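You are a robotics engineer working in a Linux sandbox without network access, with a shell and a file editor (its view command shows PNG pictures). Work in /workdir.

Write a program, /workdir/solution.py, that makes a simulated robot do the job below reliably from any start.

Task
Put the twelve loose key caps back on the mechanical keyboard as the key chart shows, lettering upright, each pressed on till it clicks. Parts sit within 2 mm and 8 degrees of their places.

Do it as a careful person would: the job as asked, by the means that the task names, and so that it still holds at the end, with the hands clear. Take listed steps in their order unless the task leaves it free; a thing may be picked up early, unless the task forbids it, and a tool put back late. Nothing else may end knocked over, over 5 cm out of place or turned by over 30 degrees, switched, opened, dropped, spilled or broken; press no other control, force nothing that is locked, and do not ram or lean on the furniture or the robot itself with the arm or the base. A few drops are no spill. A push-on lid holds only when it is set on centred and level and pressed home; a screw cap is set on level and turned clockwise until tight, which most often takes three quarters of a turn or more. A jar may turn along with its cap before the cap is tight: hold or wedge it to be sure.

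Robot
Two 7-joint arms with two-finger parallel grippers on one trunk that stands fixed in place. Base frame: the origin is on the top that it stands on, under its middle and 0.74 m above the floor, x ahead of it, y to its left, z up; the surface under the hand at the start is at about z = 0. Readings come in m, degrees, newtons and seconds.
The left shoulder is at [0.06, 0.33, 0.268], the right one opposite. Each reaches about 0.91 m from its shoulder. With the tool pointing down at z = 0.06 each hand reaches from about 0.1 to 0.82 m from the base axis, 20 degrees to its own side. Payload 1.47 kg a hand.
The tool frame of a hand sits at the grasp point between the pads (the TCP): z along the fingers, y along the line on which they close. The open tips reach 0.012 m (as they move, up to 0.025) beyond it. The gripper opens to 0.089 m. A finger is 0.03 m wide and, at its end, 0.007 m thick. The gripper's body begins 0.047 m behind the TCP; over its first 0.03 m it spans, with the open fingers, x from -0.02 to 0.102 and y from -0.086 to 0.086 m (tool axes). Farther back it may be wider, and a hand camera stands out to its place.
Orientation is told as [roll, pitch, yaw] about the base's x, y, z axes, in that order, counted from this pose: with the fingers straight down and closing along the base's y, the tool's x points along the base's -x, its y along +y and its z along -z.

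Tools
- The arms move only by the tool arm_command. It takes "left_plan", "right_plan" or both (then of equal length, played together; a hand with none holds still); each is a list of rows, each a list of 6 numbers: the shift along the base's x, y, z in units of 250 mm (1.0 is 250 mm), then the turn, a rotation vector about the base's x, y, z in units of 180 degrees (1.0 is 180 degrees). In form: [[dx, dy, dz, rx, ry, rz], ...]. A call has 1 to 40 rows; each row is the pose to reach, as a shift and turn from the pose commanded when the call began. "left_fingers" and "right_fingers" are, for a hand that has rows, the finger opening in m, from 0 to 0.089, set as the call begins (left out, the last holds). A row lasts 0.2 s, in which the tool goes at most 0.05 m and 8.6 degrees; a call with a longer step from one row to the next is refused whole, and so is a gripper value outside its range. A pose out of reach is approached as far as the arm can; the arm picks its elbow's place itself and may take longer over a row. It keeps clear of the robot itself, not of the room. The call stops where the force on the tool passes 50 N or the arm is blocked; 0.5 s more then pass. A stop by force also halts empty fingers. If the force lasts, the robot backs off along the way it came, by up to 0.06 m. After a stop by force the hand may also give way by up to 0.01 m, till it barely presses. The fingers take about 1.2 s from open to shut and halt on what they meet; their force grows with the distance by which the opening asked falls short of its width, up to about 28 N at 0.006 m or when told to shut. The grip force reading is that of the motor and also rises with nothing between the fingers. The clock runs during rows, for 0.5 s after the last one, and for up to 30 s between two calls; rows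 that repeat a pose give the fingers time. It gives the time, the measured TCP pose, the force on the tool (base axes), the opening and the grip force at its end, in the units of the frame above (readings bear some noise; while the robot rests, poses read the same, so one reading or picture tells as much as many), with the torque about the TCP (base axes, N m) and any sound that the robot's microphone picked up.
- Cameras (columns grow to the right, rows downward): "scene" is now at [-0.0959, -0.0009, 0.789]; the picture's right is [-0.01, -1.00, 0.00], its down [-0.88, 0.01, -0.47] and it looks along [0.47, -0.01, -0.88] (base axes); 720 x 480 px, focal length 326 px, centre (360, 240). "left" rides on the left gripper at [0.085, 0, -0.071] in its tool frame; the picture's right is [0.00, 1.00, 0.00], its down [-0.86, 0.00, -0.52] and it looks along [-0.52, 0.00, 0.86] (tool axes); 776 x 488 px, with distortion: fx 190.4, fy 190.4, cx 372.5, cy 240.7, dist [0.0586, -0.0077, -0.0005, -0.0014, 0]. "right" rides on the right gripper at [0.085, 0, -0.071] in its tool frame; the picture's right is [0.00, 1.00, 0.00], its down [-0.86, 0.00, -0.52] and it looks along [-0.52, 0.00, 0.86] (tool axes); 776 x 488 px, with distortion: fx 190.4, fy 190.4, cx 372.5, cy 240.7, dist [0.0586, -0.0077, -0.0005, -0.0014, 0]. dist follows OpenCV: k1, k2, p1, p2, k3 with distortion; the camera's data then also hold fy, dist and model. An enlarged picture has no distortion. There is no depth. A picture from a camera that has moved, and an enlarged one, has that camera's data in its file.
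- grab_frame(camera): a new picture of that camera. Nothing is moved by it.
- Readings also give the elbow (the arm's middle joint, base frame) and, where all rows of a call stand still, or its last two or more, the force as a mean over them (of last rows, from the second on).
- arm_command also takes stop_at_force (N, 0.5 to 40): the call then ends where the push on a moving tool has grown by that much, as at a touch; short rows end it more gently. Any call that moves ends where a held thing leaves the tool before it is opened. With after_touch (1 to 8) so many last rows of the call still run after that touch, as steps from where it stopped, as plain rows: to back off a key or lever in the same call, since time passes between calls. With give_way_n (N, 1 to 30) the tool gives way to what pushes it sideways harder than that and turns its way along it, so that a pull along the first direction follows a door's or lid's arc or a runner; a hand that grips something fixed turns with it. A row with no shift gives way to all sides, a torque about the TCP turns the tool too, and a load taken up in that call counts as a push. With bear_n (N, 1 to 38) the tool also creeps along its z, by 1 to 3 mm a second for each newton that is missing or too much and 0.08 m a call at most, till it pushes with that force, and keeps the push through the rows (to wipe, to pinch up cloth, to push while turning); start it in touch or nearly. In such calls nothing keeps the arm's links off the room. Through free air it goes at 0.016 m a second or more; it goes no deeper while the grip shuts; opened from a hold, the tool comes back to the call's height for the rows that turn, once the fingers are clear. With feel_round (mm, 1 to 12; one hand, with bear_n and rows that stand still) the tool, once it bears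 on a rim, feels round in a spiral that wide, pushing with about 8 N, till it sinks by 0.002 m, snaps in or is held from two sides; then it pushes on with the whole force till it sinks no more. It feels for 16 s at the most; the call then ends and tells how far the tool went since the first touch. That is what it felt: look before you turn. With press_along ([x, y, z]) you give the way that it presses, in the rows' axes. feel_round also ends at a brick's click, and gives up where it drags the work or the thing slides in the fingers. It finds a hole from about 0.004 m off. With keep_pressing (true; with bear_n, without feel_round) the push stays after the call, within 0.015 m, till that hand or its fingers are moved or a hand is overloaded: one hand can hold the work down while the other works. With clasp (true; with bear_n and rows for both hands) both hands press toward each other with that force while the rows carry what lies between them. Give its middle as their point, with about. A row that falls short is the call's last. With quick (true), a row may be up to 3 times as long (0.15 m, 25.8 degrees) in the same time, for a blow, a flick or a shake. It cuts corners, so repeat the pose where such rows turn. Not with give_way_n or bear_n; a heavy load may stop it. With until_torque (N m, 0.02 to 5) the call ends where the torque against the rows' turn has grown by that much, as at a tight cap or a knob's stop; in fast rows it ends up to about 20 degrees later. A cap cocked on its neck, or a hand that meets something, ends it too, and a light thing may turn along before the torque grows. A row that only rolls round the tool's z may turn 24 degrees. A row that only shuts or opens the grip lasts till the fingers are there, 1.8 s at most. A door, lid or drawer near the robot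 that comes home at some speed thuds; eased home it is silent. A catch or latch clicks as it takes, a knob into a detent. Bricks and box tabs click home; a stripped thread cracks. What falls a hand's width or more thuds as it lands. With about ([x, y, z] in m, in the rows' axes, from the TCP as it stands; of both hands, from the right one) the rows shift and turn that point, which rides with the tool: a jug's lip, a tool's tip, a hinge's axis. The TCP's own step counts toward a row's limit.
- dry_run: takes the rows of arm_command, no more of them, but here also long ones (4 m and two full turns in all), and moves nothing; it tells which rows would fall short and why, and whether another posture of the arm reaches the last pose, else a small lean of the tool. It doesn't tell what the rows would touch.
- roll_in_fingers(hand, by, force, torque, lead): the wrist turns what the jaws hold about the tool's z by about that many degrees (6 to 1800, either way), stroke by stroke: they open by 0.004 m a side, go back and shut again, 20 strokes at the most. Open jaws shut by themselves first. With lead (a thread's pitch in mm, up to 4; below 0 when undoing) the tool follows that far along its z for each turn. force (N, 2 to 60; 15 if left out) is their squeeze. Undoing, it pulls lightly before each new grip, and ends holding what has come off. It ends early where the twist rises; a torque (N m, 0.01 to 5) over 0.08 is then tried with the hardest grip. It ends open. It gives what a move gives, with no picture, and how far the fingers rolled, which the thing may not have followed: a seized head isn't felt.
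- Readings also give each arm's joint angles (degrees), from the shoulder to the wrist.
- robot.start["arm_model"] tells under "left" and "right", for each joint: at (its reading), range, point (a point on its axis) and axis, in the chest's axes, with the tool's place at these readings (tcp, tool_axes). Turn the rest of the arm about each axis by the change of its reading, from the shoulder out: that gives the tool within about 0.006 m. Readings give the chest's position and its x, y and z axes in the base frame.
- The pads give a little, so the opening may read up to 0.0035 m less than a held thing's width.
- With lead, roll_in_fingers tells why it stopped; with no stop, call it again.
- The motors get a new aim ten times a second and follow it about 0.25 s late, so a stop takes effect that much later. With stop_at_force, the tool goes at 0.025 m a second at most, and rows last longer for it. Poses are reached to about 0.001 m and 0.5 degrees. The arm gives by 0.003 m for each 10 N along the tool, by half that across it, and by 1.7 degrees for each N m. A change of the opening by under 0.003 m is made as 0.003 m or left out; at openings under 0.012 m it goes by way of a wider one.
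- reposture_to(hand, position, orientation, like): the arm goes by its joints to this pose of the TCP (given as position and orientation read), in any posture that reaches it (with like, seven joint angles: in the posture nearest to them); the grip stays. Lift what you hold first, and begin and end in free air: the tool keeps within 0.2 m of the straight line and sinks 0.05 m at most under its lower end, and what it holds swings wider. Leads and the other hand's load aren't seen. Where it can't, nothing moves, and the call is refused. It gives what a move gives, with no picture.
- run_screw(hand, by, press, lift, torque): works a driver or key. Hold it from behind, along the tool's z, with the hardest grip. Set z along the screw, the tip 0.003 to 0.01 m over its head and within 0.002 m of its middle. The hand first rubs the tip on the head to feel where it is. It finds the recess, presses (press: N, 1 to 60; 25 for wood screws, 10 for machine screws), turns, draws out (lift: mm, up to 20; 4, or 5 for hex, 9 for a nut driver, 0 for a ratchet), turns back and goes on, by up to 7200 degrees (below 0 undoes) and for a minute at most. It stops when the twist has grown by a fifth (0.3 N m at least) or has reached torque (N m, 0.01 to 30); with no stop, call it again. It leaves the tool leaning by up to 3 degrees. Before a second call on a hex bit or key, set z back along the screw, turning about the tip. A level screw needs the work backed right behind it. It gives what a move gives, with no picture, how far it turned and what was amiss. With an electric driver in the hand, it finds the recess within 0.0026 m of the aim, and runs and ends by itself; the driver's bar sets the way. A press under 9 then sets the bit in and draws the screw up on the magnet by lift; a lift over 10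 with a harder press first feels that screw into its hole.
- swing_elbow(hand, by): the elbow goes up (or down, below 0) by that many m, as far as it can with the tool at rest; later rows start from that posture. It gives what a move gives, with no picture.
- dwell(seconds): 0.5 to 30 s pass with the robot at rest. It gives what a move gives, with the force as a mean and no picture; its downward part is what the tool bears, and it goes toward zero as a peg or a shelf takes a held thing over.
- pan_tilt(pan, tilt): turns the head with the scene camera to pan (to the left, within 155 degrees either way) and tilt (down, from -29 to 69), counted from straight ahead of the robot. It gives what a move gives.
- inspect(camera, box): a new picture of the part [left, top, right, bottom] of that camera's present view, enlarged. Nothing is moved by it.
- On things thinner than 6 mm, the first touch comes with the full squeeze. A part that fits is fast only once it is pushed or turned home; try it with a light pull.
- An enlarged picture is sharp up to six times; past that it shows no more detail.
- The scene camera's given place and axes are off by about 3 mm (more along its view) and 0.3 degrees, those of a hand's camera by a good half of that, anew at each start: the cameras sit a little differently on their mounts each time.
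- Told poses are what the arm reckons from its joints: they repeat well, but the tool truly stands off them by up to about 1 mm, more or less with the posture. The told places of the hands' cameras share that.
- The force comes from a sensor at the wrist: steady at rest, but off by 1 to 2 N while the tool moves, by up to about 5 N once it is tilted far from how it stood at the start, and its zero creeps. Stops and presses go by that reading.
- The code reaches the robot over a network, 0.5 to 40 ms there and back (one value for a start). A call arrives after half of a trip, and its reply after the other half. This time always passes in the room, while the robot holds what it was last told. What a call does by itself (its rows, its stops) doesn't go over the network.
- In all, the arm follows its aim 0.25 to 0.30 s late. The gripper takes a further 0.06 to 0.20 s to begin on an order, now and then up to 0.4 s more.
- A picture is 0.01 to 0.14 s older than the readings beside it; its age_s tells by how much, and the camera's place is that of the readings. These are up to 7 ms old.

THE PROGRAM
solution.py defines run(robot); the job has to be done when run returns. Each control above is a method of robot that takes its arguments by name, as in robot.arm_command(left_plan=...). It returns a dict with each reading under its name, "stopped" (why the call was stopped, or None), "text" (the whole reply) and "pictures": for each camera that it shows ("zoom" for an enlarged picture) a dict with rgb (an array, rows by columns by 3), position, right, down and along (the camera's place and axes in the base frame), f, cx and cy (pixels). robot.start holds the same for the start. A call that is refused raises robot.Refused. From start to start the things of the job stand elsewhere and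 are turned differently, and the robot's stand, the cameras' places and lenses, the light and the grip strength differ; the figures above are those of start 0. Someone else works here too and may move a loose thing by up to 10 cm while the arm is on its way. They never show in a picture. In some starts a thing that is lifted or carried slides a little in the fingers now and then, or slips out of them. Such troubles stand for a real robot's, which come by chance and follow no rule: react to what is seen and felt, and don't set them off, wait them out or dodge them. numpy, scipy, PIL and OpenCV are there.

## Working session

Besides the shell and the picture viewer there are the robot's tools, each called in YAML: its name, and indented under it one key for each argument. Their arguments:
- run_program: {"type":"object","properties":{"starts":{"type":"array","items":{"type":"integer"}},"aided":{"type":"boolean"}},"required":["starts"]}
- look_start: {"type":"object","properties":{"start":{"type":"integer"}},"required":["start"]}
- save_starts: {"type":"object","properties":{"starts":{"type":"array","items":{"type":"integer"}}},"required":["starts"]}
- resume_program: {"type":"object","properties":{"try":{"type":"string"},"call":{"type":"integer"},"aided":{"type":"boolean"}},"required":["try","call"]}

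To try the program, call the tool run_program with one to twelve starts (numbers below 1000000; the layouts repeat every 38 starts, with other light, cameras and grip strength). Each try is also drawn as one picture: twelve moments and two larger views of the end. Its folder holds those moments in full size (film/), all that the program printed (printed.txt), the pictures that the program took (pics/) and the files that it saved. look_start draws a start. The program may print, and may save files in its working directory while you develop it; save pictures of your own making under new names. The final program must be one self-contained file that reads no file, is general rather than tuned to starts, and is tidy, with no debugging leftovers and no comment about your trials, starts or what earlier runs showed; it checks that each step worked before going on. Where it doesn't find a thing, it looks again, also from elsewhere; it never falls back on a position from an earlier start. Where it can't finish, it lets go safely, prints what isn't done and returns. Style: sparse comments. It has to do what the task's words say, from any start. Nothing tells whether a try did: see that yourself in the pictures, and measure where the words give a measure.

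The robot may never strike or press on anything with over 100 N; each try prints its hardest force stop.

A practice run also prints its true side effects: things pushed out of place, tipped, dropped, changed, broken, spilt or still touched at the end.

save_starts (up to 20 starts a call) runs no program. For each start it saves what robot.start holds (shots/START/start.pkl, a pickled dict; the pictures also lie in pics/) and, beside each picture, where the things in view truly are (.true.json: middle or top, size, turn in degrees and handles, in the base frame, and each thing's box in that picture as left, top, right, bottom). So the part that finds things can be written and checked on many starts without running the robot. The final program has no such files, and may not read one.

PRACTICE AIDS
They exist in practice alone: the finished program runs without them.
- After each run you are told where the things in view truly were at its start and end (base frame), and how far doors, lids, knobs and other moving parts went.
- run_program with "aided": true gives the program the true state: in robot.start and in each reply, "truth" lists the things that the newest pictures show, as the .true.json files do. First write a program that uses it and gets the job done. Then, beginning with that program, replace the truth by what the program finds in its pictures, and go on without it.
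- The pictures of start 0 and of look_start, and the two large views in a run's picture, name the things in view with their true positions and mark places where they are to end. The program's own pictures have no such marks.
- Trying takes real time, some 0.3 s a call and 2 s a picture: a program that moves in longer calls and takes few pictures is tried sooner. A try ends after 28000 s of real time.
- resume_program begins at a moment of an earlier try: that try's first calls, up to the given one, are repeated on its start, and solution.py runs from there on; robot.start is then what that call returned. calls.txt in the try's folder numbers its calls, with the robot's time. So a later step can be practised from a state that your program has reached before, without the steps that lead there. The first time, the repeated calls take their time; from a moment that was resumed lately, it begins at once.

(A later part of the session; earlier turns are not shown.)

```bash
cd /workdir && sed -n 1,40p src/p2_arm.py && sed -n 86,381p src/p2_arm.py
```

```text
# ---------------------------------------------------------------- the robot's body

# Capsules (link, end, end, radius) from the shoulder, with the right arm stretched upward; the left mirrors it.
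ARM_SHAPE = [
    (0, (0, 0, -0.25), (0, 0, -0.06), 0.047),
    (0, (0, 0, -0.285), (0, 0, -0.285), 0.068),
    (0, (-0.085, -0.015, -0.243), (-0.085, 0.015, -0.243), 0.014),
    (0, (-0.06, -0.015, -0.243), (-0.06, 0.015, -0.243), 0.016),
    (1, (0, -0.012, 0), (0, 0.03, 0), 0.05),
    (2, (0, 0.092, -0.008), (0, 0.092, 0.115), 0.042),
    (2, (0, 0.06, 0.115), (0, 0, 0.115), 0.046),
    (2, (0, 0, 0.115), (0, 0, 0.19), 0.044),
    (3, (0, 0, 0.19), (0.03, 0.03, 0.285), 0.042),
    (3, (0.0525, 0.025, 0.293), (0.0525, -0.04, 0.293), 0.046),
    (4, (0.0525, -0.082, 0.293), (-0.025, -0.082, 0.355), 0.038),
    (4, (-0.025, -0.06, 0.355), (-0.025, 0, 0.355), 0.042),
    (4, (-0.025, 0, 0.355), (-0.025, 0, 0.48), 0.042),
    (5, (-0.025, 0, 0.48), (-0.025, -0.01, 0.52), 0.04),
    (5, (-0.025, -0.035, 0.53), (-0.025, -0.052, 0.635), 0.031),
    (6, (-0.025, 0.008, 0.635), (-0.102, 0.008, 0.635), 0.043),
    (6, (-0.04, 0, 0.65), (-0.101, 0, 0.69), 0.036),
    (6, (-0.101, 0, 0.64), (-0.101, 0, 0.715), 0.038),
]
MAST_SHAPE = [
    ((0, 0, 0), (0, 0, 0.035), 0.05),
    ((0, 0, 0.04), (0, 0, 0.07), 0.04),
    ((-0.08, -0.013, 0.098), (0.06, -0.013, 0.098), 0.016),
    ((-0.08, 0.013, 0.098), (0.06, 0.013, 0.098), 0.016),
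    ((-0.005, 0, 0.11), (-0.135, 0, 0.76), 0.022),
]
HEAD_SHAPE = [((-0.13, -0.04, 0.81), (-0.13, 0.04, 0.81), 0.07)]
# The arm's controller keeps the hands at least this far from the mast and from the arms' feet.
KEEP_OUT = [((0, 0, 0.035), (0, 0, 0.045), 0.052)] + [
    zone for y in (-0.33, 0.33)
    for zone in (((0.033, y, 0.068), (0.077, y, 0.063), 0.069), ((0.07, y, 0.1), (0.07, y, 0.21), 0.056))]
EFFORT = np.array([1.2, 1.2, 1, 1, 0.8, 0.8, 0.35])  # cost of a degree in each joint


            back = Pose(points[j] - R @ points[j], R)
            points[j + 1:], axes[j + 1:], tool = back.world(points[j + 1:]), axes[j + 1:] @ R.T, back * tool
        self.points, self.axes = points + chest, axes
        self.tool0 = Pose(tool.p + chest, Rotation.from_matrix(tool.R).as_matrix())
        self.shoulder = self.points[0]
        self.skew = np.array([np.cross(np.eye(3), axis) for axis in axes])
        self.sign = np.where(axes[:, 2] < -0.5, -1.0, 1.0)
        self.low, self.high = np.array(model["range"], float).T
        self.shapes = {}

    def links(self, q):
        q = np.radians(np.atleast_2d(q))[:, :, None, None]
        steps = np.eye(3) + np.sin(q) * self.skew + (1 - np.cos(q)) * (self.skew @ self.skew)
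        R, t = np.empty((len(q), 8, 3, 3)), np.zeros((len(q), 8, 3))
        R[:, 0] = np.eye(3)
        for j in range(7):
            R[:, j + 1] = R[:, j] @ steps[:, j]
            t[:, j + 1] = t[:, j] + (R[:, j] - R[:, j + 1]) @ self.points[j]
        return R, t

    def tools(self, q):
        R, t = self.links(q)
        return R[:, 7] @ self.tool0.p + t[:, 7], R[:, 7] @ self.tool0.R

    def tool(self, q):
        p, R = self.tools(q)
        return Pose(p[0], R[0])

    def solve(self, p, R, q, steps=16, limited=True):
        """Damped least squares from the postures q; gives the results and which of them are there."""
        q = np.array(np.atleast_2d(q), float)
        leeway = np.where(limited, -2, [180, -2] * 3 + [180])
        low, high = self.low - leeway, self.high + leeway
        for _ in range(steps):
            turns, t = self.links(q)
            at, axes_now = turns[:, 7] @ self.tool0.p + t[:, 7], turns[:, 7] @ self.tool0.R
            error = np.hstack([p - at, 0.15 * np.cross(axes_now, R, axis=-2).sum(-1)])
            axes = (turns[:, :7] @ self.axes[..., None])[..., 0]
            pivots = (turns[:, :7] @ self.points[..., None])[..., 0] + t[:, :7]
            J = np.concatenate([np.cross(axes, at[:, None] - pivots), 0.3 * axes], 2)
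            J[(q <= low) | (q >= high)] *= 0.05
            step = np.degrees(J @ np.linalg.solve(J.swapaxes(1, 2) @ J + 1e-4 * np.eye(6), error[..., None]))[..., 0]
            step *= 25 / np.maximum(np.abs(step).max(1, keepdims=True), 25)
            q = np.clip(q + step, low, high)
        return q, (norm(error) < 5e-4) & (angle(axes_now.swapaxes(1, 2) @ R) < 1)

    def postures(self, poses, swivels, wrists):
        """Postures for these tool poses, with the index of the pose that each reaches."""
        index, swivel, wrist = np.array(list(itertools.product(range(len(poses)), swivels, wrists))).T
        p, R = np.array([x.p for x in poses])[index], np.array([x.R for x in poses])[index]
        reach = p - 0.25 * R[:, :, 2] - self.shoulder
        radius = norm(reach[:, :2])
        q = np.zeros((len(p), 7))
        q[:, 0] = wrap(np.degrees(np.arctan2(reach[:, 1], reach[:, 0])) - swivel)
        q[:, 1] = np.interp(radius, [0.2, 0.5, 0.75], [-25, 20, 60])
        q[:, 2] = swivel
        q[:, 3] = np.interp(radius, [0.2, 0.5, 0.75], [175, 120, 50])
        rest = self.links(q * self.sign)[0][:, 4].swapaxes(1, 2) @ R @ self.tool0.R.T
        q[:, 4] = np.degrees(np.arctan2(wrist * rest[:, 1, 2], wrist * rest[:, 0, 2]))
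        q[:, 5] = wrist * np.degrees(np.arccos(np.clip(rest[:, 2, 2], -1, 1)))
        q[:, 6] = np.degrees(np.arctan2(wrist * rest[:, 2, 1], -wrist * rest[:, 2, 0]))
        q = self.solve(p, R, q * self.sign, 6, limited=False)[0]
        q[:, ::2] = wrap(q[:, ::2])
        q, there = self.solve(p, R, np.clip(q, self.low + 3, self.high - 3), 10)
        return q[there], index[there]

    def legs(self, start, goal):
        """Splits a joint move until the tool keeps near a straight line in each part."""
        path = self.tools(np.linspace(start, goal, 11))[0]
        sag = min(path[0, 2], path[-1, 2]) - path[:, 2].min()
        if norm(path - np.linspace(path[0], path[-1], 11)).max() < 0.12 and sag < 0.03:
            return [goal]
        return self.legs(start, (start + goal) / 2) + self.legs((start + goal) / 2, goal)

    def shape(self, width):
        key = round(width, 3)
        if key not in self.shapes:
            link, a, b, radius = stack(ARM_SHAPE)
            hand_a, hand_b, hand_radius = stack(gripper_shape(key))
            link = np.r_[link, [7] * len(hand_a)].astype(int)
            mirror = [1, self.sign[0], 1]
            a = np.r_[a * mirror + self.shoulder, self.tool0.world(hand_a)]
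            b = np.r_[b * mirror + self.shoulder, self.tool0.world(hand_b)]
            radius = np.r_[radius, hand_radius]
            self.shapes[key] = link, a, b, radius, *balls_along(a, b, radius)
        return self.shapes[key]

    @staticmethod
    def carry(frames, link, points):
        R, t = frames
        return np.concatenate([points[link == j] @ R[:, j].swapaxes(1, 2) + t[:, j, None] for j in range(8)], 1)

    def capsules(self, q, width):
        link, a, b, radius, _, _ = self.shape(width)
        frames = self.links(q)
        return self.carry(frames, link, a), self.carry(frames, link, b), radius, link

    def balls(self, q, width):
        link, _, _, radius, middles, owner = self.shape(width)
        return self.carry(self.links(q), link[owner], middles), radius[owner], link[owner]


class Room:
    """What stands on and round the desk."""

    CELL = 0.005
    CORNER = np.array([-0.25, -1.15])
    GRID = (230, 460)
    CLUTTER_HEIGHT, FURNITURE_HEIGHT = 0.32, 0.13
    REAR = -0.45

    def __init__(self):
        self.desk = self.keyboard = self.chart = self.clutter = None

    def cells(self):
        i, j = np.indices(self.GRID)
        return np.dstack([i * self.CELL + self.CORNER[0], j * self.CELL + self.CORNER[1], np.zeros(self.GRID)])

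    def index(self, points):
        ij = np.rint((points[..., :2] - self.CORNER) / self.CELL).astype(int)
        return np.clip(ij[..., 0], 0, self.GRID[0] - 1), np.clip(ij[..., 1], 0, self.GRID[1] - 1)

    def to_keyboard(self, points):
        local = self.keyboard.local(points)
        half = CASE / 2
        return np.minimum(box_distance(local, [-half[0], -half[1], -1], [half[0], half[1], CASE[2]]),
                          box_distance(local, [-0.174, -0.064, 0], [0.174, 0.064, KEY_TOP]))

    def to_chart(self, points):
        x, y, z = np.moveaxis(self.chart.local(points), -1, 0)
        half, height = CHART[1] / 2, CHART[2]
        front, back = ((out * height + (z - height) * run) / np.hypot(run, height)
                       for out, run in ((-y, half), (y - CHART_LEAN, half - CHART_LEAN)))
        d = np.stack([np.abs(x) - CHART[0] / 2, np.max([front, back, z - height], 0)], -1)
        return norm(np.maximum(d, 0)) + np.minimum(d.max(-1), 0)

    def to_things(self, points):
        d = np.full(points.shape[:-1], 1.0)
        if self.keyboard is not None:
            d = np.minimum(d, self.to_keyboard(points))
        if self.chart is not None:
            d = np.minimum(d, self.to_chart(points) - 0.003)
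        return d

    def to_walls(self, points):
        (_, right), (back, left) = self.desk
        return np.minimum(back - points[..., 0], np.minimum(points[..., 1] - right, left - points[..., 1]))

    def to_surroundings(self, points):
        """Distances from the walls, from the duct on the far one, and from furniture at the desk's near edge."""
        (front, _), (back, _) = self.desk
        x, z = points[..., 0], points[..., 2]
        duct, furniture = np.maximum(back - 0.05 - x, 0.2 - z), np.maximum(x - front, z - self.FURNITURE_HEIGHT)
        return np.min([self.to_walls(points), duct, furniture, x - self.REAR], 0)

    def on_desk(self, points, margin=0.012):
        inside = (self.to_walls(points) > margin) & (points[..., 0] > self.desk[0, 0] + margin)
        return inside & (self.to_clutter(points) > margin)

    def to_clutter(self, points):
        if self.clutter is None:
            return np.full(points.shape[:-1], 1.0)
        return np.hypot(self.clutter[self.index(points)], np.maximum(points[..., 2] - self.CLUTTER_HEIGHT, 0))


class Space:
    """Clearances of one arm's postures from the room and from the rest of the robot."""

    def __init__(self, arm, room, width, others, caps=(), laden=False, barred=()):
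        self.arm, self.room, self.width, self.laden = arm, room, width, laden
        self.caps, self.barred = np.reshape(caps, (-1, 3)), barred
        a, b, radius, link = arm.capsules(np.zeros(7), width)
        self.fixed = [np.r_[own[link == 0], rest] for own, rest in zip((a[0], b[0], radius), others)]

    def from_room(self, middles, radius, link):
        """Room left by the balls; the fingers may come closer to things than the arm may."""
        finger = radius < 0.0075
        spare = np.where(link < 7, 0.015, np.where(finger, 0.0, 0.003))
        d = np.minimum(self.room.to_things(middles) - spare, self.room.to_surroundings(middles) - 0.005)
        d = np.minimum(d, np.where(link > 2, self.room.to_clutter(middles) - 0.005, 1))
        d = np.minimum(d, middles[..., 2] + np.where(finger, 0.008, -spare))
        low = middles[..., 2] - radius < 0.05
        if len(self.caps) and low.any():
            d[low] = np.minimum(d[low], norm(middles[low][:, None] - self.caps).min(1) - 0.012)
        return (d - radius).min(-1)

    def from_body(self, middles, radius, moving=True):
        d = capsule_distance(middles, *self.fixed).min(2) - np.where(radius < 0.0075, 0.002, 0.01)
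        if moving:
            d = np.minimum(d, capsule_distance(middles, *stack(KEEP_OUT)).min(2))
        return (d - radius).min(1)

    def gripper(self, poses):
        """The least clearance of the bare gripper at these poses, while its fingers shut."""
        least = np.full(len(poses), np.inf)
        for width in np.arange(self.width, CAP_WIDTH, -0.018):
            a, b, radius = stack(gripper_shape(width) + [((0, 0, -0.16), (0, 0, -0.24), 0.038)])
            middles, owner = balls_along(a, b, radius)
            middles, radius = np.array([pose.world(middles) for pose in poses]), radius[owner]
            least = np.min([least, self.from_room(middles, radius, np.full(len(radius), 7)),
                            self.from_body(middles, radius, width == self.width)], 0)
        return least

    def clearances(self, q):
        """Clearances of these postures: from the room, of the gripper from the body, of the arm from the robot."""
        middles, radius, link = self.arm.balls(q, self.width)
        room = self.from_room(middles[:, link > 1], radius[link > 1], link[link > 1])
        if self.laden:
            p, R = self.arm.tools(q)
            room = np.minimum(room, self.from_room((p + TIP * R[:, :, 2])[:, None], np.array([0.011]), np.array([7])))
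        wrist, upper = (link == 5) | (link == 6), (link > 1) & (link < 5)
        others = [column[4:] for column in self.fixed]
        arm = np.minimum(self.from_body(middles[:, wrist], radius[wrist]),
                         (capsule_distance(middles[:, upper], *others).min(2) - radius[upper]).min(1) - 0.01)
        a, b, thick, part = self.arm.capsules(q, self.width)
        for moving, met in ((link > 4, (part == 1) | (part == 2)), (link == 7, (part == 3) | (part == 4))):
            d = capsule_distance(middles[:, moving], a[:, met], b[:, met], thick[met]).min(2)
            arm = np.minimum(arm, (d - radius[moving]).min(1) - 0.012)
        return np.array([room, self.from_body(middles[:, link == 7], radius[link == 7]), arm])

    def route(self, start, goal, margin, trail=()):
        """Postures from start to goal in straight joint moves, this far off the robot; the trail shows a way out."""
        wanted, ends = np.array([[0.02], [margin], [margin]]), np.array([start, goal])
        tight = np.minimum(self.clearances(ends) - 0.002, wanted)
        end_tools = self.arm.tools(ends)[0]

        def clear(q):
            off = norm(self.arm.tools(q)[0][:, None] - end_tools) + 0.001 * np.abs(q[:, None] - ends).max(2)
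            needed = np.minimum((tight[:, None] + 0.1 * np.maximum(off - 0.02, 0)).min(2), wanted)
            return (self.clearances(q) >= needed).all(0)

        def advance(a, b):
            """How far the straight move from a to b is clear."""
            line = np.linspace(a, b, int(np.ceil(np.abs(b - a) @ [.4, .4, .25, .25, .1, .1, .1] / 1.2)) + 2)
            for i in range(1, len(line), 12):
                blocked = ~clear(line[i:i + 12])
                if blocked.any():
                    return line[max(i + blocked.argmax() - 2, 0)]
            return b

        path = self.explore(start, goal, advance, trail)
        return path and shorten(path, lambda a, b: advance(a, b) is b)[1:]

    def explore(self, start, goal, advance, trail):
        """Grows a tree of clear moves from each end till the two meet."""
        rng, trees = np.random.default_rng(), ([[start]], [[goal]])

        def grow(tree, target):
            branch = tree[effort(np.array([branch[-1] for branch in tree]), target).argmin()]
            tip = advance(branch[-1], target)
            if tip is target or effort(tip, branch[-1]) > 2:
                tree.append(branch + [tip])
                return tree[-1]
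            return None

        for q in trail:
            grow(trees[0], q)
        target = start
        for count in range(1200):
            first, second = trees[::(-1) ** count]
            if (branch := grow(first, target)) and (other := grow(second, branch[-1])) and other[-1] is branch[-1]:
                return (branch + other[-2::-1])[::(-1) ** count]
            near = second[rng.integers(len(second))][-1], start + rng.random() * (goal - start)
            target = self.wander(near[rng.integers(2)], min(10 + count / 4, 50), rng)
        return None

    def wander(self, q, scatter, rng):
        """A posture near q, more likely a higher one."""
        if rng.random() < 0.5:
            q = q + rng.normal(0, scatter, 7) - [0, scatter / 2, 0, scatter / 2, 0, 0, 0]
        else:
            tool = self.arm.tool(q)
            away = rng.normal(0, scatter / 500, 3) + (UP - rng.random() * tool.R[:, 2]) * rng.uniform(0, scatter / 100)
            q = self.arm.solve(tool.p + away, tool.R, q, 6)[0][0]
        return np.clip(q, self.arm.low + 4, self.arm.high - 4)


def effort(a, b):
    return norm((a - b) * EFFORT)


def shorten(path, joined):
    """Cuts corners off a path, where that saves more than a stop costs."""
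    rng = np.random.default_rng(0)

    def length(points):
        return (effort(np.array(points[1:]), points[:-1]) + 25).sum()

    for _ in range(80 * (len(path) > 2)):
        cuts = np.sort(rng.uniform(-0.5, len(path) - 0.5, 2).clip(0, len(path) - 1))
        cuts = np.where(rng.random(2) < 0.5, np.rint(cuts), cuts)
        a, b = (np.array([np.interp(cut, range(len(path)), joint) for joint in np.transpose(path)]) for cut in cuts)
        shorter = path[:int(np.ceil(cuts[0]))] + [a, b] + path[int(cuts[1]) + 1:]
        if length(shorter) < length(path) - 1 and joined(a, b):
            path = shorter
    return path
```

```bash
cd /workdir && cat src/p8_plan.py && sed -n 1,330p src/p9_job.py
```

```text
# ---------------------------------------------------------------- planning

OPEN, RELEASE = 0.03, 0.024
STAND_OFF = 0.04
PARK = np.array([0, -20, 0, 75, 0, 125, 0.0])


@dataclass(eq=False)
class Hold:
    hand: str
    number: int  # None unless the cap is upright and was read
    pose: Pose  # as the cap is to be set down, in the tool's axes
    tries: int = 0
    square: bool = False  # fit to be seated


@dataclass(frozen=True)
class Grip:
    """How the tool stands on a cap: turned to a side, leaning about the closing line, off square, off centre."""
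    side: float
    lean: float = 0
    skew: float = 0
    offset: float = 0
    opening: float = OPEN
    flips: bool = False

    def tool(self):
        R = turn("z", self.side + self.skew) @ TOOL_DOWN @ turn("y", self.lean)
        if self.flips:
            return Pose(np.array([-self.offset, 0, 0.0016 + PAD / 2 * abs(R[2, 0])]) - TIP * R[:, 2], R)
        if not self.lean:
            return Pose(R[:, 0] * self.offset + UP * (GRIP_HEIGHT + TIP), R)
        corner = np.array([-PAD / 2 * np.sign(R[2, 0]), 0, TIP])
        outward = R @ (corner * [1, 0, 0]) * [1, 1, 0]
        along, low = (np.interp(abs(self.lean), [10, 25, 45], values) for values in ([0.014, 0.008, 0.004],
                                                                                    [0.003, 0.002, 0.002]))
        return Pose(outward / norm(outward) * (along + self.offset) + UP * low - R @ corner, R)

    @property
    def cost(self):
        lean, skew = abs(self.lean), abs(self.skew)
        return 3 * lean + (3 + (lean / 20) ** 2) * skew + 5000 * (self.opening - OPEN) + 20000 * abs(self.offset)


SIDES = (0, 90, 180, 270)
LEANS = (0, -12, 12, -24, 24, -34, 34, 44, 54, 62)
OFFSETS = {0: (0, -0.005, 0.005, -0.01, 0.01), 12: (0, -0.004), 24: (0, -0.003)}
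OTHER_GRIPS = [
    [Grip(side) for side in SIDES],
    [Grip(side, lean, skew, offset, 0.034) for side in SIDES for skew in (0, -15, 15, -30, 30)
     for lean in LEANS for offset in OFFSETS.get(abs(lean), (0,))],
    [Grip(side, lean, skew, offset, opening) for side in SIDES for skew in (0, -15, 15, -30, 30, 45)
     for lean, offset in ((-24, 0), (-24, 0.003), (-34, 0), (-34, 0.003), (44, 0), (54, 0), (62, 0))
     for opening in (0.034, 0.05, 0.065, 0.08)],
    [Grip(side, lean, skew, offset, opening) for side in SIDES for skew in (0, -15, 15, -30, 30, 45)
     for lean, offset in ((-12, 0.008), (-12, 0.013), (-18, 0.005), (-18, 0.009), (-24, 0.006), (44, 0.003),
                          (44, 0.006), (54, 0.003), (54, 0.006))
     for opening in (0.034, 0.05)],
]
# Gripped with one of these and let go with the other, a cap is rolled by a quarter turn.
FLIPS = {48: Grip(0, -34, flips=True), -34: Grip(180, 48, flips=True)}


def flip_grips(tilt):
    turns, offset = (SIDES, 0) if tilt == INVERTED else ((0,), 0.004)
    return [Grip(side + 180 * (lean < 0), lean, offset=offset, flips=True) for side in turns for lean in FLIPS]


def fishing_grips(foot, seated):
    """(cost, opening, tool pose) for taking a cap off the keyboard, by how much of it comes between the pads."""
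    heights = np.arange(0.001, 0.024, 0.001)
    column = (grid(span(0.006, 0.002), span(0.006, 0.002)).reshape(-1, 1, 3) + UP * heights[:, None]).reshape(-1, 3)
    chance = np.exp(-(column[:, 2] / 0.01) ** 2)
    found = []
    for opening, side, lean in itertools.product((0.029, 0.038), range(0, 360, 30), (0, -32, -18, 18, 32, 45)):
        R = turn("z", side) @ TOOL_DOWN @ turn("y", lean)
        ends = grid(span(PAD / 2, 0.0015), span(opening / 2 + 0.007, 0.002))
        edges = ends[:, [0, -1]].reshape(-1, 1, 3) - UP * heights[::2, None]
        swept = np.r_[ends.reshape(-1, 3), edges.reshape(-1, 3)] @ R.T
        tips = foot * [1, 1, 0] + span(0.018, 0.002)[:, None] * turn("z", side)[:, 0]
        tips[:, 2] = (keyboard_heights(swept + tips[:, None], seated) - swept[:, 2]).max(1) + 0.0012
        across, _, beyond = np.moveaxis((foot + column - tips[:, None]) @ R, -1, 0)
        shares = ((np.abs(across) < PAD / 2) & (beyond < 0)) @ chance / chance.sum()
        costs = -250 * np.log(shares + 1e-6) + 3000 * np.abs(across.mean(1)) + 2 * abs(lean) + 100 * (opening < 0.03)
        found += [(costs[i], opening, Pose(tips[i] - TIP * R[:, 2], R)) for i in np.argsort(costs)[:2]]
    found.sort(key=lambda grip: grip[0])
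    return [grip for grip in found[:80] if grip[0] < found[0][0] + 500]


@dataclass(eq=False)
class Visit:
    """A way to bring a hand to one of several poses: by a posture that stands off it."""
    hand: str
    index: int
    goal: Pose
    above: Pose
    q: np.ndarray
    cost: float


def standing_off(pose):
    return pose.shifted(-STAND_OFF * pose.R[:, 2])


def onward_cost(pick, index, seats):
    """The cost of going on from a pick to a seat with the grip of this index; seats is None where none is sought."""
    if seats is None:
        return 0
    return min((seat.cost + effort(pick.q, seat.q) for seat in seats if seat.index == index), default=np.inf)


def visits(hand, space, poses, rise=None, thorough=False):
    """The clear postures for going to these poses in a straight line: along the tool, or down by the rise."""
    arm, aboves = space.arm, [pose.shifted(UP * rise) if rise else standing_off(pose) for pose in poses]
    open_ones = np.flatnonzero(space.gripper(poses) > -0.0005) if poses else []
    if not len(open_ones):
        return []
    swivels, wrists = ((0, -25, 25, -50, 50, -75, 75, -105, 105), (1, -1)) if thorough else ((0, -30, 30), (1,))
    q, index = arm.postures([poses[i] for i in open_ones], swivels, wrists)
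    index = open_ones[index]
    if not len(q):
        return []
    high, there = arm.solve(np.array([aboves[i].p for i in index]), np.array([aboves[i].R for i in index]), q, 8)
    least, most = np.minimum(q, high), np.maximum(q, high)
    travel = np.minimum(least - arm.low, arm.high - most).min(1)
    up_there = space.clearances(high)
    clearances = np.minimum(space.clearances(q), up_there)
    places, turns = arm.tools(q)
    same_posture = same_pose = 0
    for visit in space.barred:
        apart = norm(places - visit.goal.p)
        same_posture += (apart < 0.012) & (np.abs(high - visit.q).max(1) < 20)
        same_pose += (apart < 0.004) & (angle(turns @ visit.goal.R.T) < 5)
    cost = [4000, 9000, 6000] @ np.maximum([[0.012], [0.014], [0.033]] - clearances, 0)
    cost += 50000 * np.maximum(0.004 - clearances[1], 0) + 120000 * np.maximum(0.008 - up_there[1], 0)
    cost += 200 * same_posture + 120 * same_pose
    cost += 8 * np.maximum(15 - travel, 0) + 10 * np.maximum((most - least).max(1) - 15, 0)
    cost += 15 * np.maximum(36 - least[:, 3], 0) + 3 * np.maximum(20 - np.abs(q[:, 5]), 0)
    cost += 2 * np.maximum(np.abs(q[:, [0, 2, 4]]) - 100, 0).sum(1)
    clear = (clearances > [[0.001], [-0.0005], [0.001]]).all(0)
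    good = there & clear & (travel > 3) & (least[:, 3] > 22) & (same_posture < 3)
    return [Visit(hand, index[i], poses[index[i]], aboves[index[i]], high[i], cost[i]) for i in np.flatnonzero(good)]


# ---------------------------------------------------------------- the job

CAMERAS = ("scene",) + HANDS
NUDGES = np.array([(0, 0, 0), (1.4, 0, 0), (-1.4, 0, 0), (0, 1.4, 0), (0, -1.4, 0), (2.6, 0, 0), (-2.6, 0, 0)]) / 1000
ON_STEM = 0.0036  # a cap that stays higher than this over its seat has missed the stem
EMPTY = 0.005  # shut fingers that stand closer than this hold nothing
POSSIBLE, LIKELY = 0.45, 0.55  # an outline that matches better than this is looked over, or taken for a cap
AWKWARD = 300  # a plan that costs more than this is only made for a cap that was seen from near
MOST_STEPS, MOST_TROUBLES, MOST_ROUNDS, MOST_TRIES, MOST_FISHING = 300, 60, 3, 21, 6


class Job:
    def __init__(self, robot):
        self.rig, self.room = Rig(robot), Room()
        self.caps, self.seated, self.held = [], set(), None
        self.tints, self.calibration = {}, dict.fromkeys(HANDS, 0.0)
        self.parked, self.visit, self.barred, self.trails = set(), None, [], {hand: [] for hand in HANDS}
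        self.stale, self.surveyed = True, None
        self.reference, self.stray, self.fished = None, None, 0
        self.dismissed, self.lookouts, self.rounds, self.loss = [], [], 0, None

    # -- moving about

    def parking(self, hand):
        return PARK * self.rig.arms[hand].sign

    def space(self, hand, width, but=None, planned=True):
        """What this arm has to keep clear of: for a plan, the other arm counts as parked."""
        rig, other = self.rig, OTHER[hand]
        body = rig.body(other, self.parking(other) if planned else rig.joints(other))
        caps = [cap.pose.world(TOP / 2) for cap in self.caps if cap is not but and cap.score > LIKELY]
        return Space(rig.arms[hand], self.room, width, body, caps, laden=not planned and self.holds(hand),
                     barred=[visit for visit in self.barred if visit.hand == hand])

    def holds(self, hand):
        return self.held is not None and self.held.hand == hand

    def check(self, stopped):
        if self.held and stopped:
            self.rig.grip(self.held.hand, 0)
        if self.held and self.rig.width(self.held.hand) < EMPTY:
            self.loss, self.held = self.rig.pose(self.held.hand).p, None
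            note("  DROP at", self.loss, stopped, self.rig.state.get("heard"))
            raise Slip("a cap slipped out of the fingers")
        if stopped:
            raise Trouble(stopped)

    def travel(self, hand, q, goal=None):
        rig, arm = self.rig, self.rig.arms[hand]
        space, start = self.space(hand, rig.width(hand), planned=False), rig.joints(hand)
        route = space.route(start, q, 0.02) or space.route(start, q, 0.012, self.trails[hand])
        if route is None:
            raise Trouble(f"no clear way for the {hand} arm")
        self.parked.discard(hand)
        legs = [leg for a, b in zip([start] + route, route) for leg in arm.legs(a, b)]
        for leg in legs:
            self.trails[hand] = [rig.joints(hand)] + self.trails[hand][:24]
            self.check(rig.reposture(hand, leg, goal if leg is legs[-1] else None))
        note("  travel", hand, len(route), len(legs), "off", np.abs(rig.joints(hand) - q).max().round(1), "t", rig.state["t"])

    def park(self, hand):
        if hand not in self.parked:
            self.travel(hand, self.parking(hand))
            self.parked.add(hand)

    def approach(self, visit):
        self.park(OTHER[visit.hand])
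        self.visit = visit
        self.travel(visit.hand, visit.q, visit.above)
        if not self.rig.reaches(visit.hand, visit.goal):
            raise Trouble(f"the {visit.hand} hand cannot go on from there")

    def nearest(self, options):
        return min(options, key=lambda visit: visit.cost + effort(self.rig.joints(visit.hand), visit.q))

    def open_to(self, hand, opening):
        if abs(self.rig.width(hand) - opening) > 0.002:
            self.rig.grip(hand, opening)

    def back_off(self):
        """Lifts the working hand clear; only a cap that is known to be held goes with it."""
        rig = self.rig
        for hand in set(HANDS) - self.parked:
            if not self.holds(hand) and rig.width(hand) > EMPTY:
                rig.grip(hand, max(RELEASE, rig.width(hand) + 0.004 * (rig.width(hand) < OPEN - 0.002)))
            tool = rig.pose(hand)
            clear = self.room.to_things(tool.world(UP * TIP)) > 0.025 and tool.world(UP * TIP)[2] > 0.025
            if not clear:
                rig.move(hand, standing_off(tool), step=0.008, stop_at_force=6)
            if not self.holds(hand):
                self.open_to(hand, OPEN)

    # -- looking round

    def sight(self, name):
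        view = self.rig.look(name)
        if name not in self.tints:
            self.tints[name] = desk_tint(view)
        return Sight(view, self.tints[name], self.rig.balls())

    def calibrate(self, hand):
        rig = self.rig
        tool, width = rig.pose(hand), rig.width(hand)
        if self.calibration[hand] < 0.95 and width < 0.04:
            error, share = camera_error(rig.look_at(hand, tool.world(finger_outline(width)[0])), tool, width)
            if share > max(self.calibration[hand], 0.6):
                rig.mounts[hand].p += error @ tool.R
                self.calibration[hand] = share
                note("  mount", hand, rig.mounts[hand].p * 1000, share)

    def begin(self):
        rig = self.rig
        rig.turn_head(0, 62)
        for hand in HANDS:
            self.check(rig.shift(hand, UP * max(0.36 - rig.pose(hand).p[2], 0), rest=4, fingers=OPEN))
        measure_desk(self.room, [self.sight("scene")])

    def survey(self):
        """Maps the desk with all cameras, the arms parked."""
        room = self.room
        for hand in HANDS:
            self.park(hand)
            self.open_to(hand, OPEN)
            self.calibrate(hand)
        sights = {name: self.sight(name) for name in CAMERAS}
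        everywhere = list(sights.values())
        measure_desk(room, everywhere)
        keyboard = find_keyboard([sight.view for sight in everywhere], self.seated)
        if keyboard is None:
            self.rig.turn_head(*np.random.default_rng().uniform([-30, 45], [30, 69]))
            raise Trouble("the keyboard is not in view")
        if self.surveyed is None or not keyboard.near(self.surveyed, 0.003, 1):
            room.keyboard = self.surveyed = keyboard
        find_chart(room, everywhere)
        map_clutter(room, everywhere)
        self.read_spots(sights)
        note("survey", keyboard.p, keyboard.yaw, room.chart is not None, sorted((c.number or 0, round(float(c.score), 2)) for c in self.caps))
        self.watch_keyboard()
        self.stale = False

    def read_spots(self, sights):
        """Brings the list of caps up to date with these sights, reading each in an enlarged picture."""
        def bare(point):
            return any(sight.bare(grid(span(0.006, 0.003), span(0.006, 0.003)) + point) for sight in sights.values())

        self.caps = [cap for cap in self.caps if not bare(cap.pose.world(TOP / 2))]
        spots = {name: sight.spots(self.room) for name, sight in sights.items()}
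        for point in np.concatenate(list(spots.values())):
            known = self.dismissed + [cap.pose.p for cap in self.caps]
            if not any(norm(point[:2] - other[:2]) < 0.016 for other in known) and not bare(point):
                self.caps.append(Cap(Pose.flat(*point[:2], 0)))
        for name, sight in sights.items():
            views = []
            for cap in self.caps:
                middle = cap.pose.world(TOP)
                shown = (norm(spots[name] - middle) < 0.016).any() and sight.view.grain(middle) < 0.0052
                if cap.score > 0.93 or not shown:
                    continue
                around = grid(span(0.016, 0.016), span(0.016, 0.016)) + middle
                view = next((view for view in views if view.shows(around).all()), None)
                if view is None:
                    views.append(view := self.rig.look_at(name, around))
                reading = read_cap(view, Pose.flat(*middle[:2], 0), 0.008)
                if reading:
                    self.identify(cap, reading, min(reading.score + min(reading.lead, 0.04), 0.999))
                if cap.tilt is None and (outline := self.outline(view, cap, 0.008)).score > cap.score:
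                    cap.pose, cap.score = outline.pose, min(outline.score, 0.7)

    def outline(self, view, cap, reach):
        middles, radius = self.rig.balls()
        eye, fingers = view.eye.p, (middles[radius < 0.0075], radius[radius < 0.0075])
        return match_outline(view, cap, reach, lambda at: unblocked(eye, at, self.room) & unhidden(eye, at, fingers))

    def identify(self, cap, reading, score):
        """Takes a reading for this cap, unless there is a better one of it or of that number."""
        rivals = [other for other in self.caps if other is cap or other.number == reading.number]
        if reading.number in self.seated or any(other.score > score for other in rivals):
            return
        for other in rivals:
            other.doubt()
        cap.pose, cap.number, cap.tilt, cap.score = reading.pose, reading.number, UPRIGHT, score

    def unaccounted(self):
        return len(NUMBERS) - len(self.seated) - sum(cap.tilt is not None for cap in self.caps)

    @staticmethod
    def likely(cap):
        """Whether this is a spot that looks like a cap and has yet to be examined."""
        return cap.tilt is None and cap.score > LIKELY and cap.tries < 4

    def watch_keyboard(self):
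        """Looks for a cap on the keyboard, by what has changed since all caps were accounted for."""
        keyboard, rig = self.room.keyboard, self.rig
        corners = keyboard.world(grid(span(0.19, 0.19), span(0.08, 0.08), KEY_TOP))
        views = {name: rig.look_at(name, corners) for name in CAMERAS if rig.camera(name).shows(corners).all()}
        self.stray = None
        if self.reference is None or self.unaccounted() <= 0:
            self.reference = views, set(self.seated)
        elif self.fished < MOST_FISHING:
            before, seated = self.reference
            self.stray = find_stray([Change(before[name], views[name], keyboard, self.seated - seated)
                                     for name in views if name in before], self.seated)
            note("  stray", self.stray, list(views))

    def look_from_above(self, point):
        """Brings a hand's camera to where it shows this place best; gives the hand, or None if neither gets there."""
        rig, options = self.rig, []
        patch = point + grid(span(0.012, 0.012), span(0.012, 0.012), CAP_HEIGHT / 2)
        eyes = point + grid(span(0.16, 0.08), span(0.16, 0.08), 0.28).reshape(-1, 3)
        for hand, mount in rig.mounts.items():
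            poses = [Pose(eye - R @ mount.p, R) for eye in eyes for R in (Grip(side).tool().R for side in SIDES)]
            for visit in visits(hand, self.space(hand, OPEN), poses):
                eye = visit.above * mount
                if visit.cost > 400 or eye.local(point)[2] < 0.75 * norm(eye.p - point):
                    continue
                balls = rig.balls({hand: visit.q, OTHER[hand]: self.parking(OTHER[hand])})
                shown = (unblocked(eye.p, patch, self.room) & unhidden(eye.p, patch, balls)).mean()
                visit.cost += 1000 * (1 - shown) + 4000 * norm(eye.p - point)
                if shown > 0.3:
                    options.append(visit)
        if not options:
            return None
        visit = self.nearest(options)
        note("lookout", point, visit.hand, visit.above.p, visit.q.round(), round(visit.cost))
        self.approach(visit)
        return visit.hand

    def look_over(self, cap):
        """Examines a cap from above; a place where none shows is given up."""
        cap.tries += 1
        hand = self.look_from_above(cap.pose.p)
        cap.located = bool(hand) and self.examine(hand, cap)
        if not cap.located:
            self.caps.remove(cap)
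            self.dismissed.append(cap.pose.p)
            if hand:
                self.read_spots({hand: self.sight(hand)})
            if cap.tilt is not None and self.unaccounted() > 0:
                raise Trouble("a cap is not where it was")

    def search(self):
        """Looks over the doubtful spots, then the whole desk."""
        doubtful = [cap for cap in self.caps if cap.tilt is None and cap.score > POSSIBLE and cap.tries < MOST_TRIES]
        if self.unaccounted() <= 0 or not (doubtful or self.lookouts):
            self.start_over()
        elif doubtful:
            self.look_over(max(doubtful, key=lambda cap: cap.score))
        elif hand := self.look_from_above(self.lookouts.pop(0)):
            self.read_spots({hand: self.sight(hand)})
            note("  sees", sorted((c.number or 0, round(float(c.score), 2)) for c in self.caps))

    def start_over(self):
        """Forgets the loose caps and lays out places to look from, nearest to the last loss first."""
        room = self.room
        points = room.cells()[::40, ::40].reshape(-1, 3) + np.append(np.random.default_rng().uniform(0, 0.2, 2), 0)
        points = points[room.on_desk(points, 0.05)]
        middle = room.keyboard.world([0, CASE[1] / 2, 0]) if self.loss is None else self.loss
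        self.lookouts = list(points[np.argsort(norm(points - middle))])
        self.caps, self.dismissed, self.barred, self.stale = [], [], [], True
        self.rounds, self.fished = self.rounds + 1, 0

    # -- choosing what to do

    def neighbours(self, number):
        """The sides on which a cap stands right next to this one's slot."""
        return [side for side in (-1, 1) if number + side in self.block_mates(number)]

    def block_mates(self, number):
        return {other for other in self.seated | {PRINT_KEY} if group(other) == group(number)}

    def leaves_gap(self, number):
        return bool(self.block_mates(number)) and not self.neighbours(number)

    def useful_grips(self, number, tilt):
        """Grips for seating a cap, in which the wide pads keep off a seated neighbour, or for rolling it over."""
        if number:
            offset = 0.005 * sum(self.neighbours(number))
            return [Grip(0, offset=offset), Grip(180, offset=-offset)]
        return flip_grips(tilt) if tilt else []

    def picks(self, hand, cap, grips, thorough=False):
        """(grip, visit) for each way to take this cap with one of these grips."""
        found = []
        for opening in {grip.opening for grip in grips}:
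            alike = [grip for grip in grips if grip.opening == opening]
            poses = [cap.pose * grip.tool() for grip in alike]
            eyes = np.array([standing_off(pose).world(self.rig.mounts[hand].p) for pose in poses])
            in_view = unblocked(eyes, cap.pose.world(TOP / 2), self.room)
            for visit in visits(hand, self.space(hand, opening, but=cap), poses, thorough=thorough):
                visit.cost += 200 * (not in_view[visit.index])
                found.append((alike[visit.index], visit))
        return found

    def seats(self, hand, number, tools):
        """Visits to a cap's slot for these poses of the tool in the cap's axes."""
        poses = [(slot_pose(self.room.keyboard, number) * tool).shifted(UP * 0.012) for tool in tools]
        return visits(hand, self.space(hand, RELEASE), poses, rise=STAND_OFF - 0.012)

    def direct_plans(self, hand, cap):
        """(cost, cap, grip, visit) for taking this cap straight to its slot, or for rolling it over."""
        grips, start = self.useful_grips(cap.number, cap.tilt), self.rig.joints(hand)
        picks = self.picks(hand, cap, grips)
        seats = self.seats(hand, cap.number, [grip.tool() for grip in grips]) if picks and cap.number else None
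        return [(pick.cost + onward_cost(pick, pick.index, seats) + 0.5 * effort(start, pick.q)
                 + 120 * (hand in self.parked), cap, grip, pick) for grip, pick in picks]

    def other_plans(self, cap):
        """Plans for taking this cap to where it can be gripped better."""
        plans = []
        for level, (grips, enough) in enumerate(zip(OTHER_GRIPS, (200, 450, 900, np.inf))):
            plans += [(visit.cost + grip.cost + 0.3 * effort(self.rig.joints(hand), visit.q), cap, grip, visit)
                      for hand in HANDS for grip, visit in self.picks(hand, cap, grips, level > 0)]
            if any(plan[0] < enough for plan in plans):
                break
        return plans

    def rank(self, cap):
        """Fallen caps come first, then likely spots; a cap that makes trouble waits for the others."""
        first = 2.5 * self.leaves_gap(cap.number) if cap.number else -1 if cap.tilt is None else -2
        return first + cap.tries // 4

    def fetch(self):
        """Picks the next cap up, looks over one that seems to lie awkwardly, or searches for one."""
        ranks = {cap: self.rank(cap) for cap in self.caps
                 if cap.tilt is not None and cap.tries < MOST_TRIES or self.likely(cap) and self.unaccounted() > 0}
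        for rank in sorted(set(ranks.values())):
            caps = [cap for cap in ranks if ranks[cap] == rank]
            plans = [plan for cap in caps for hand in HANDS for plan in self.direct_plans(hand, cap) if plan[0] < 700]
```

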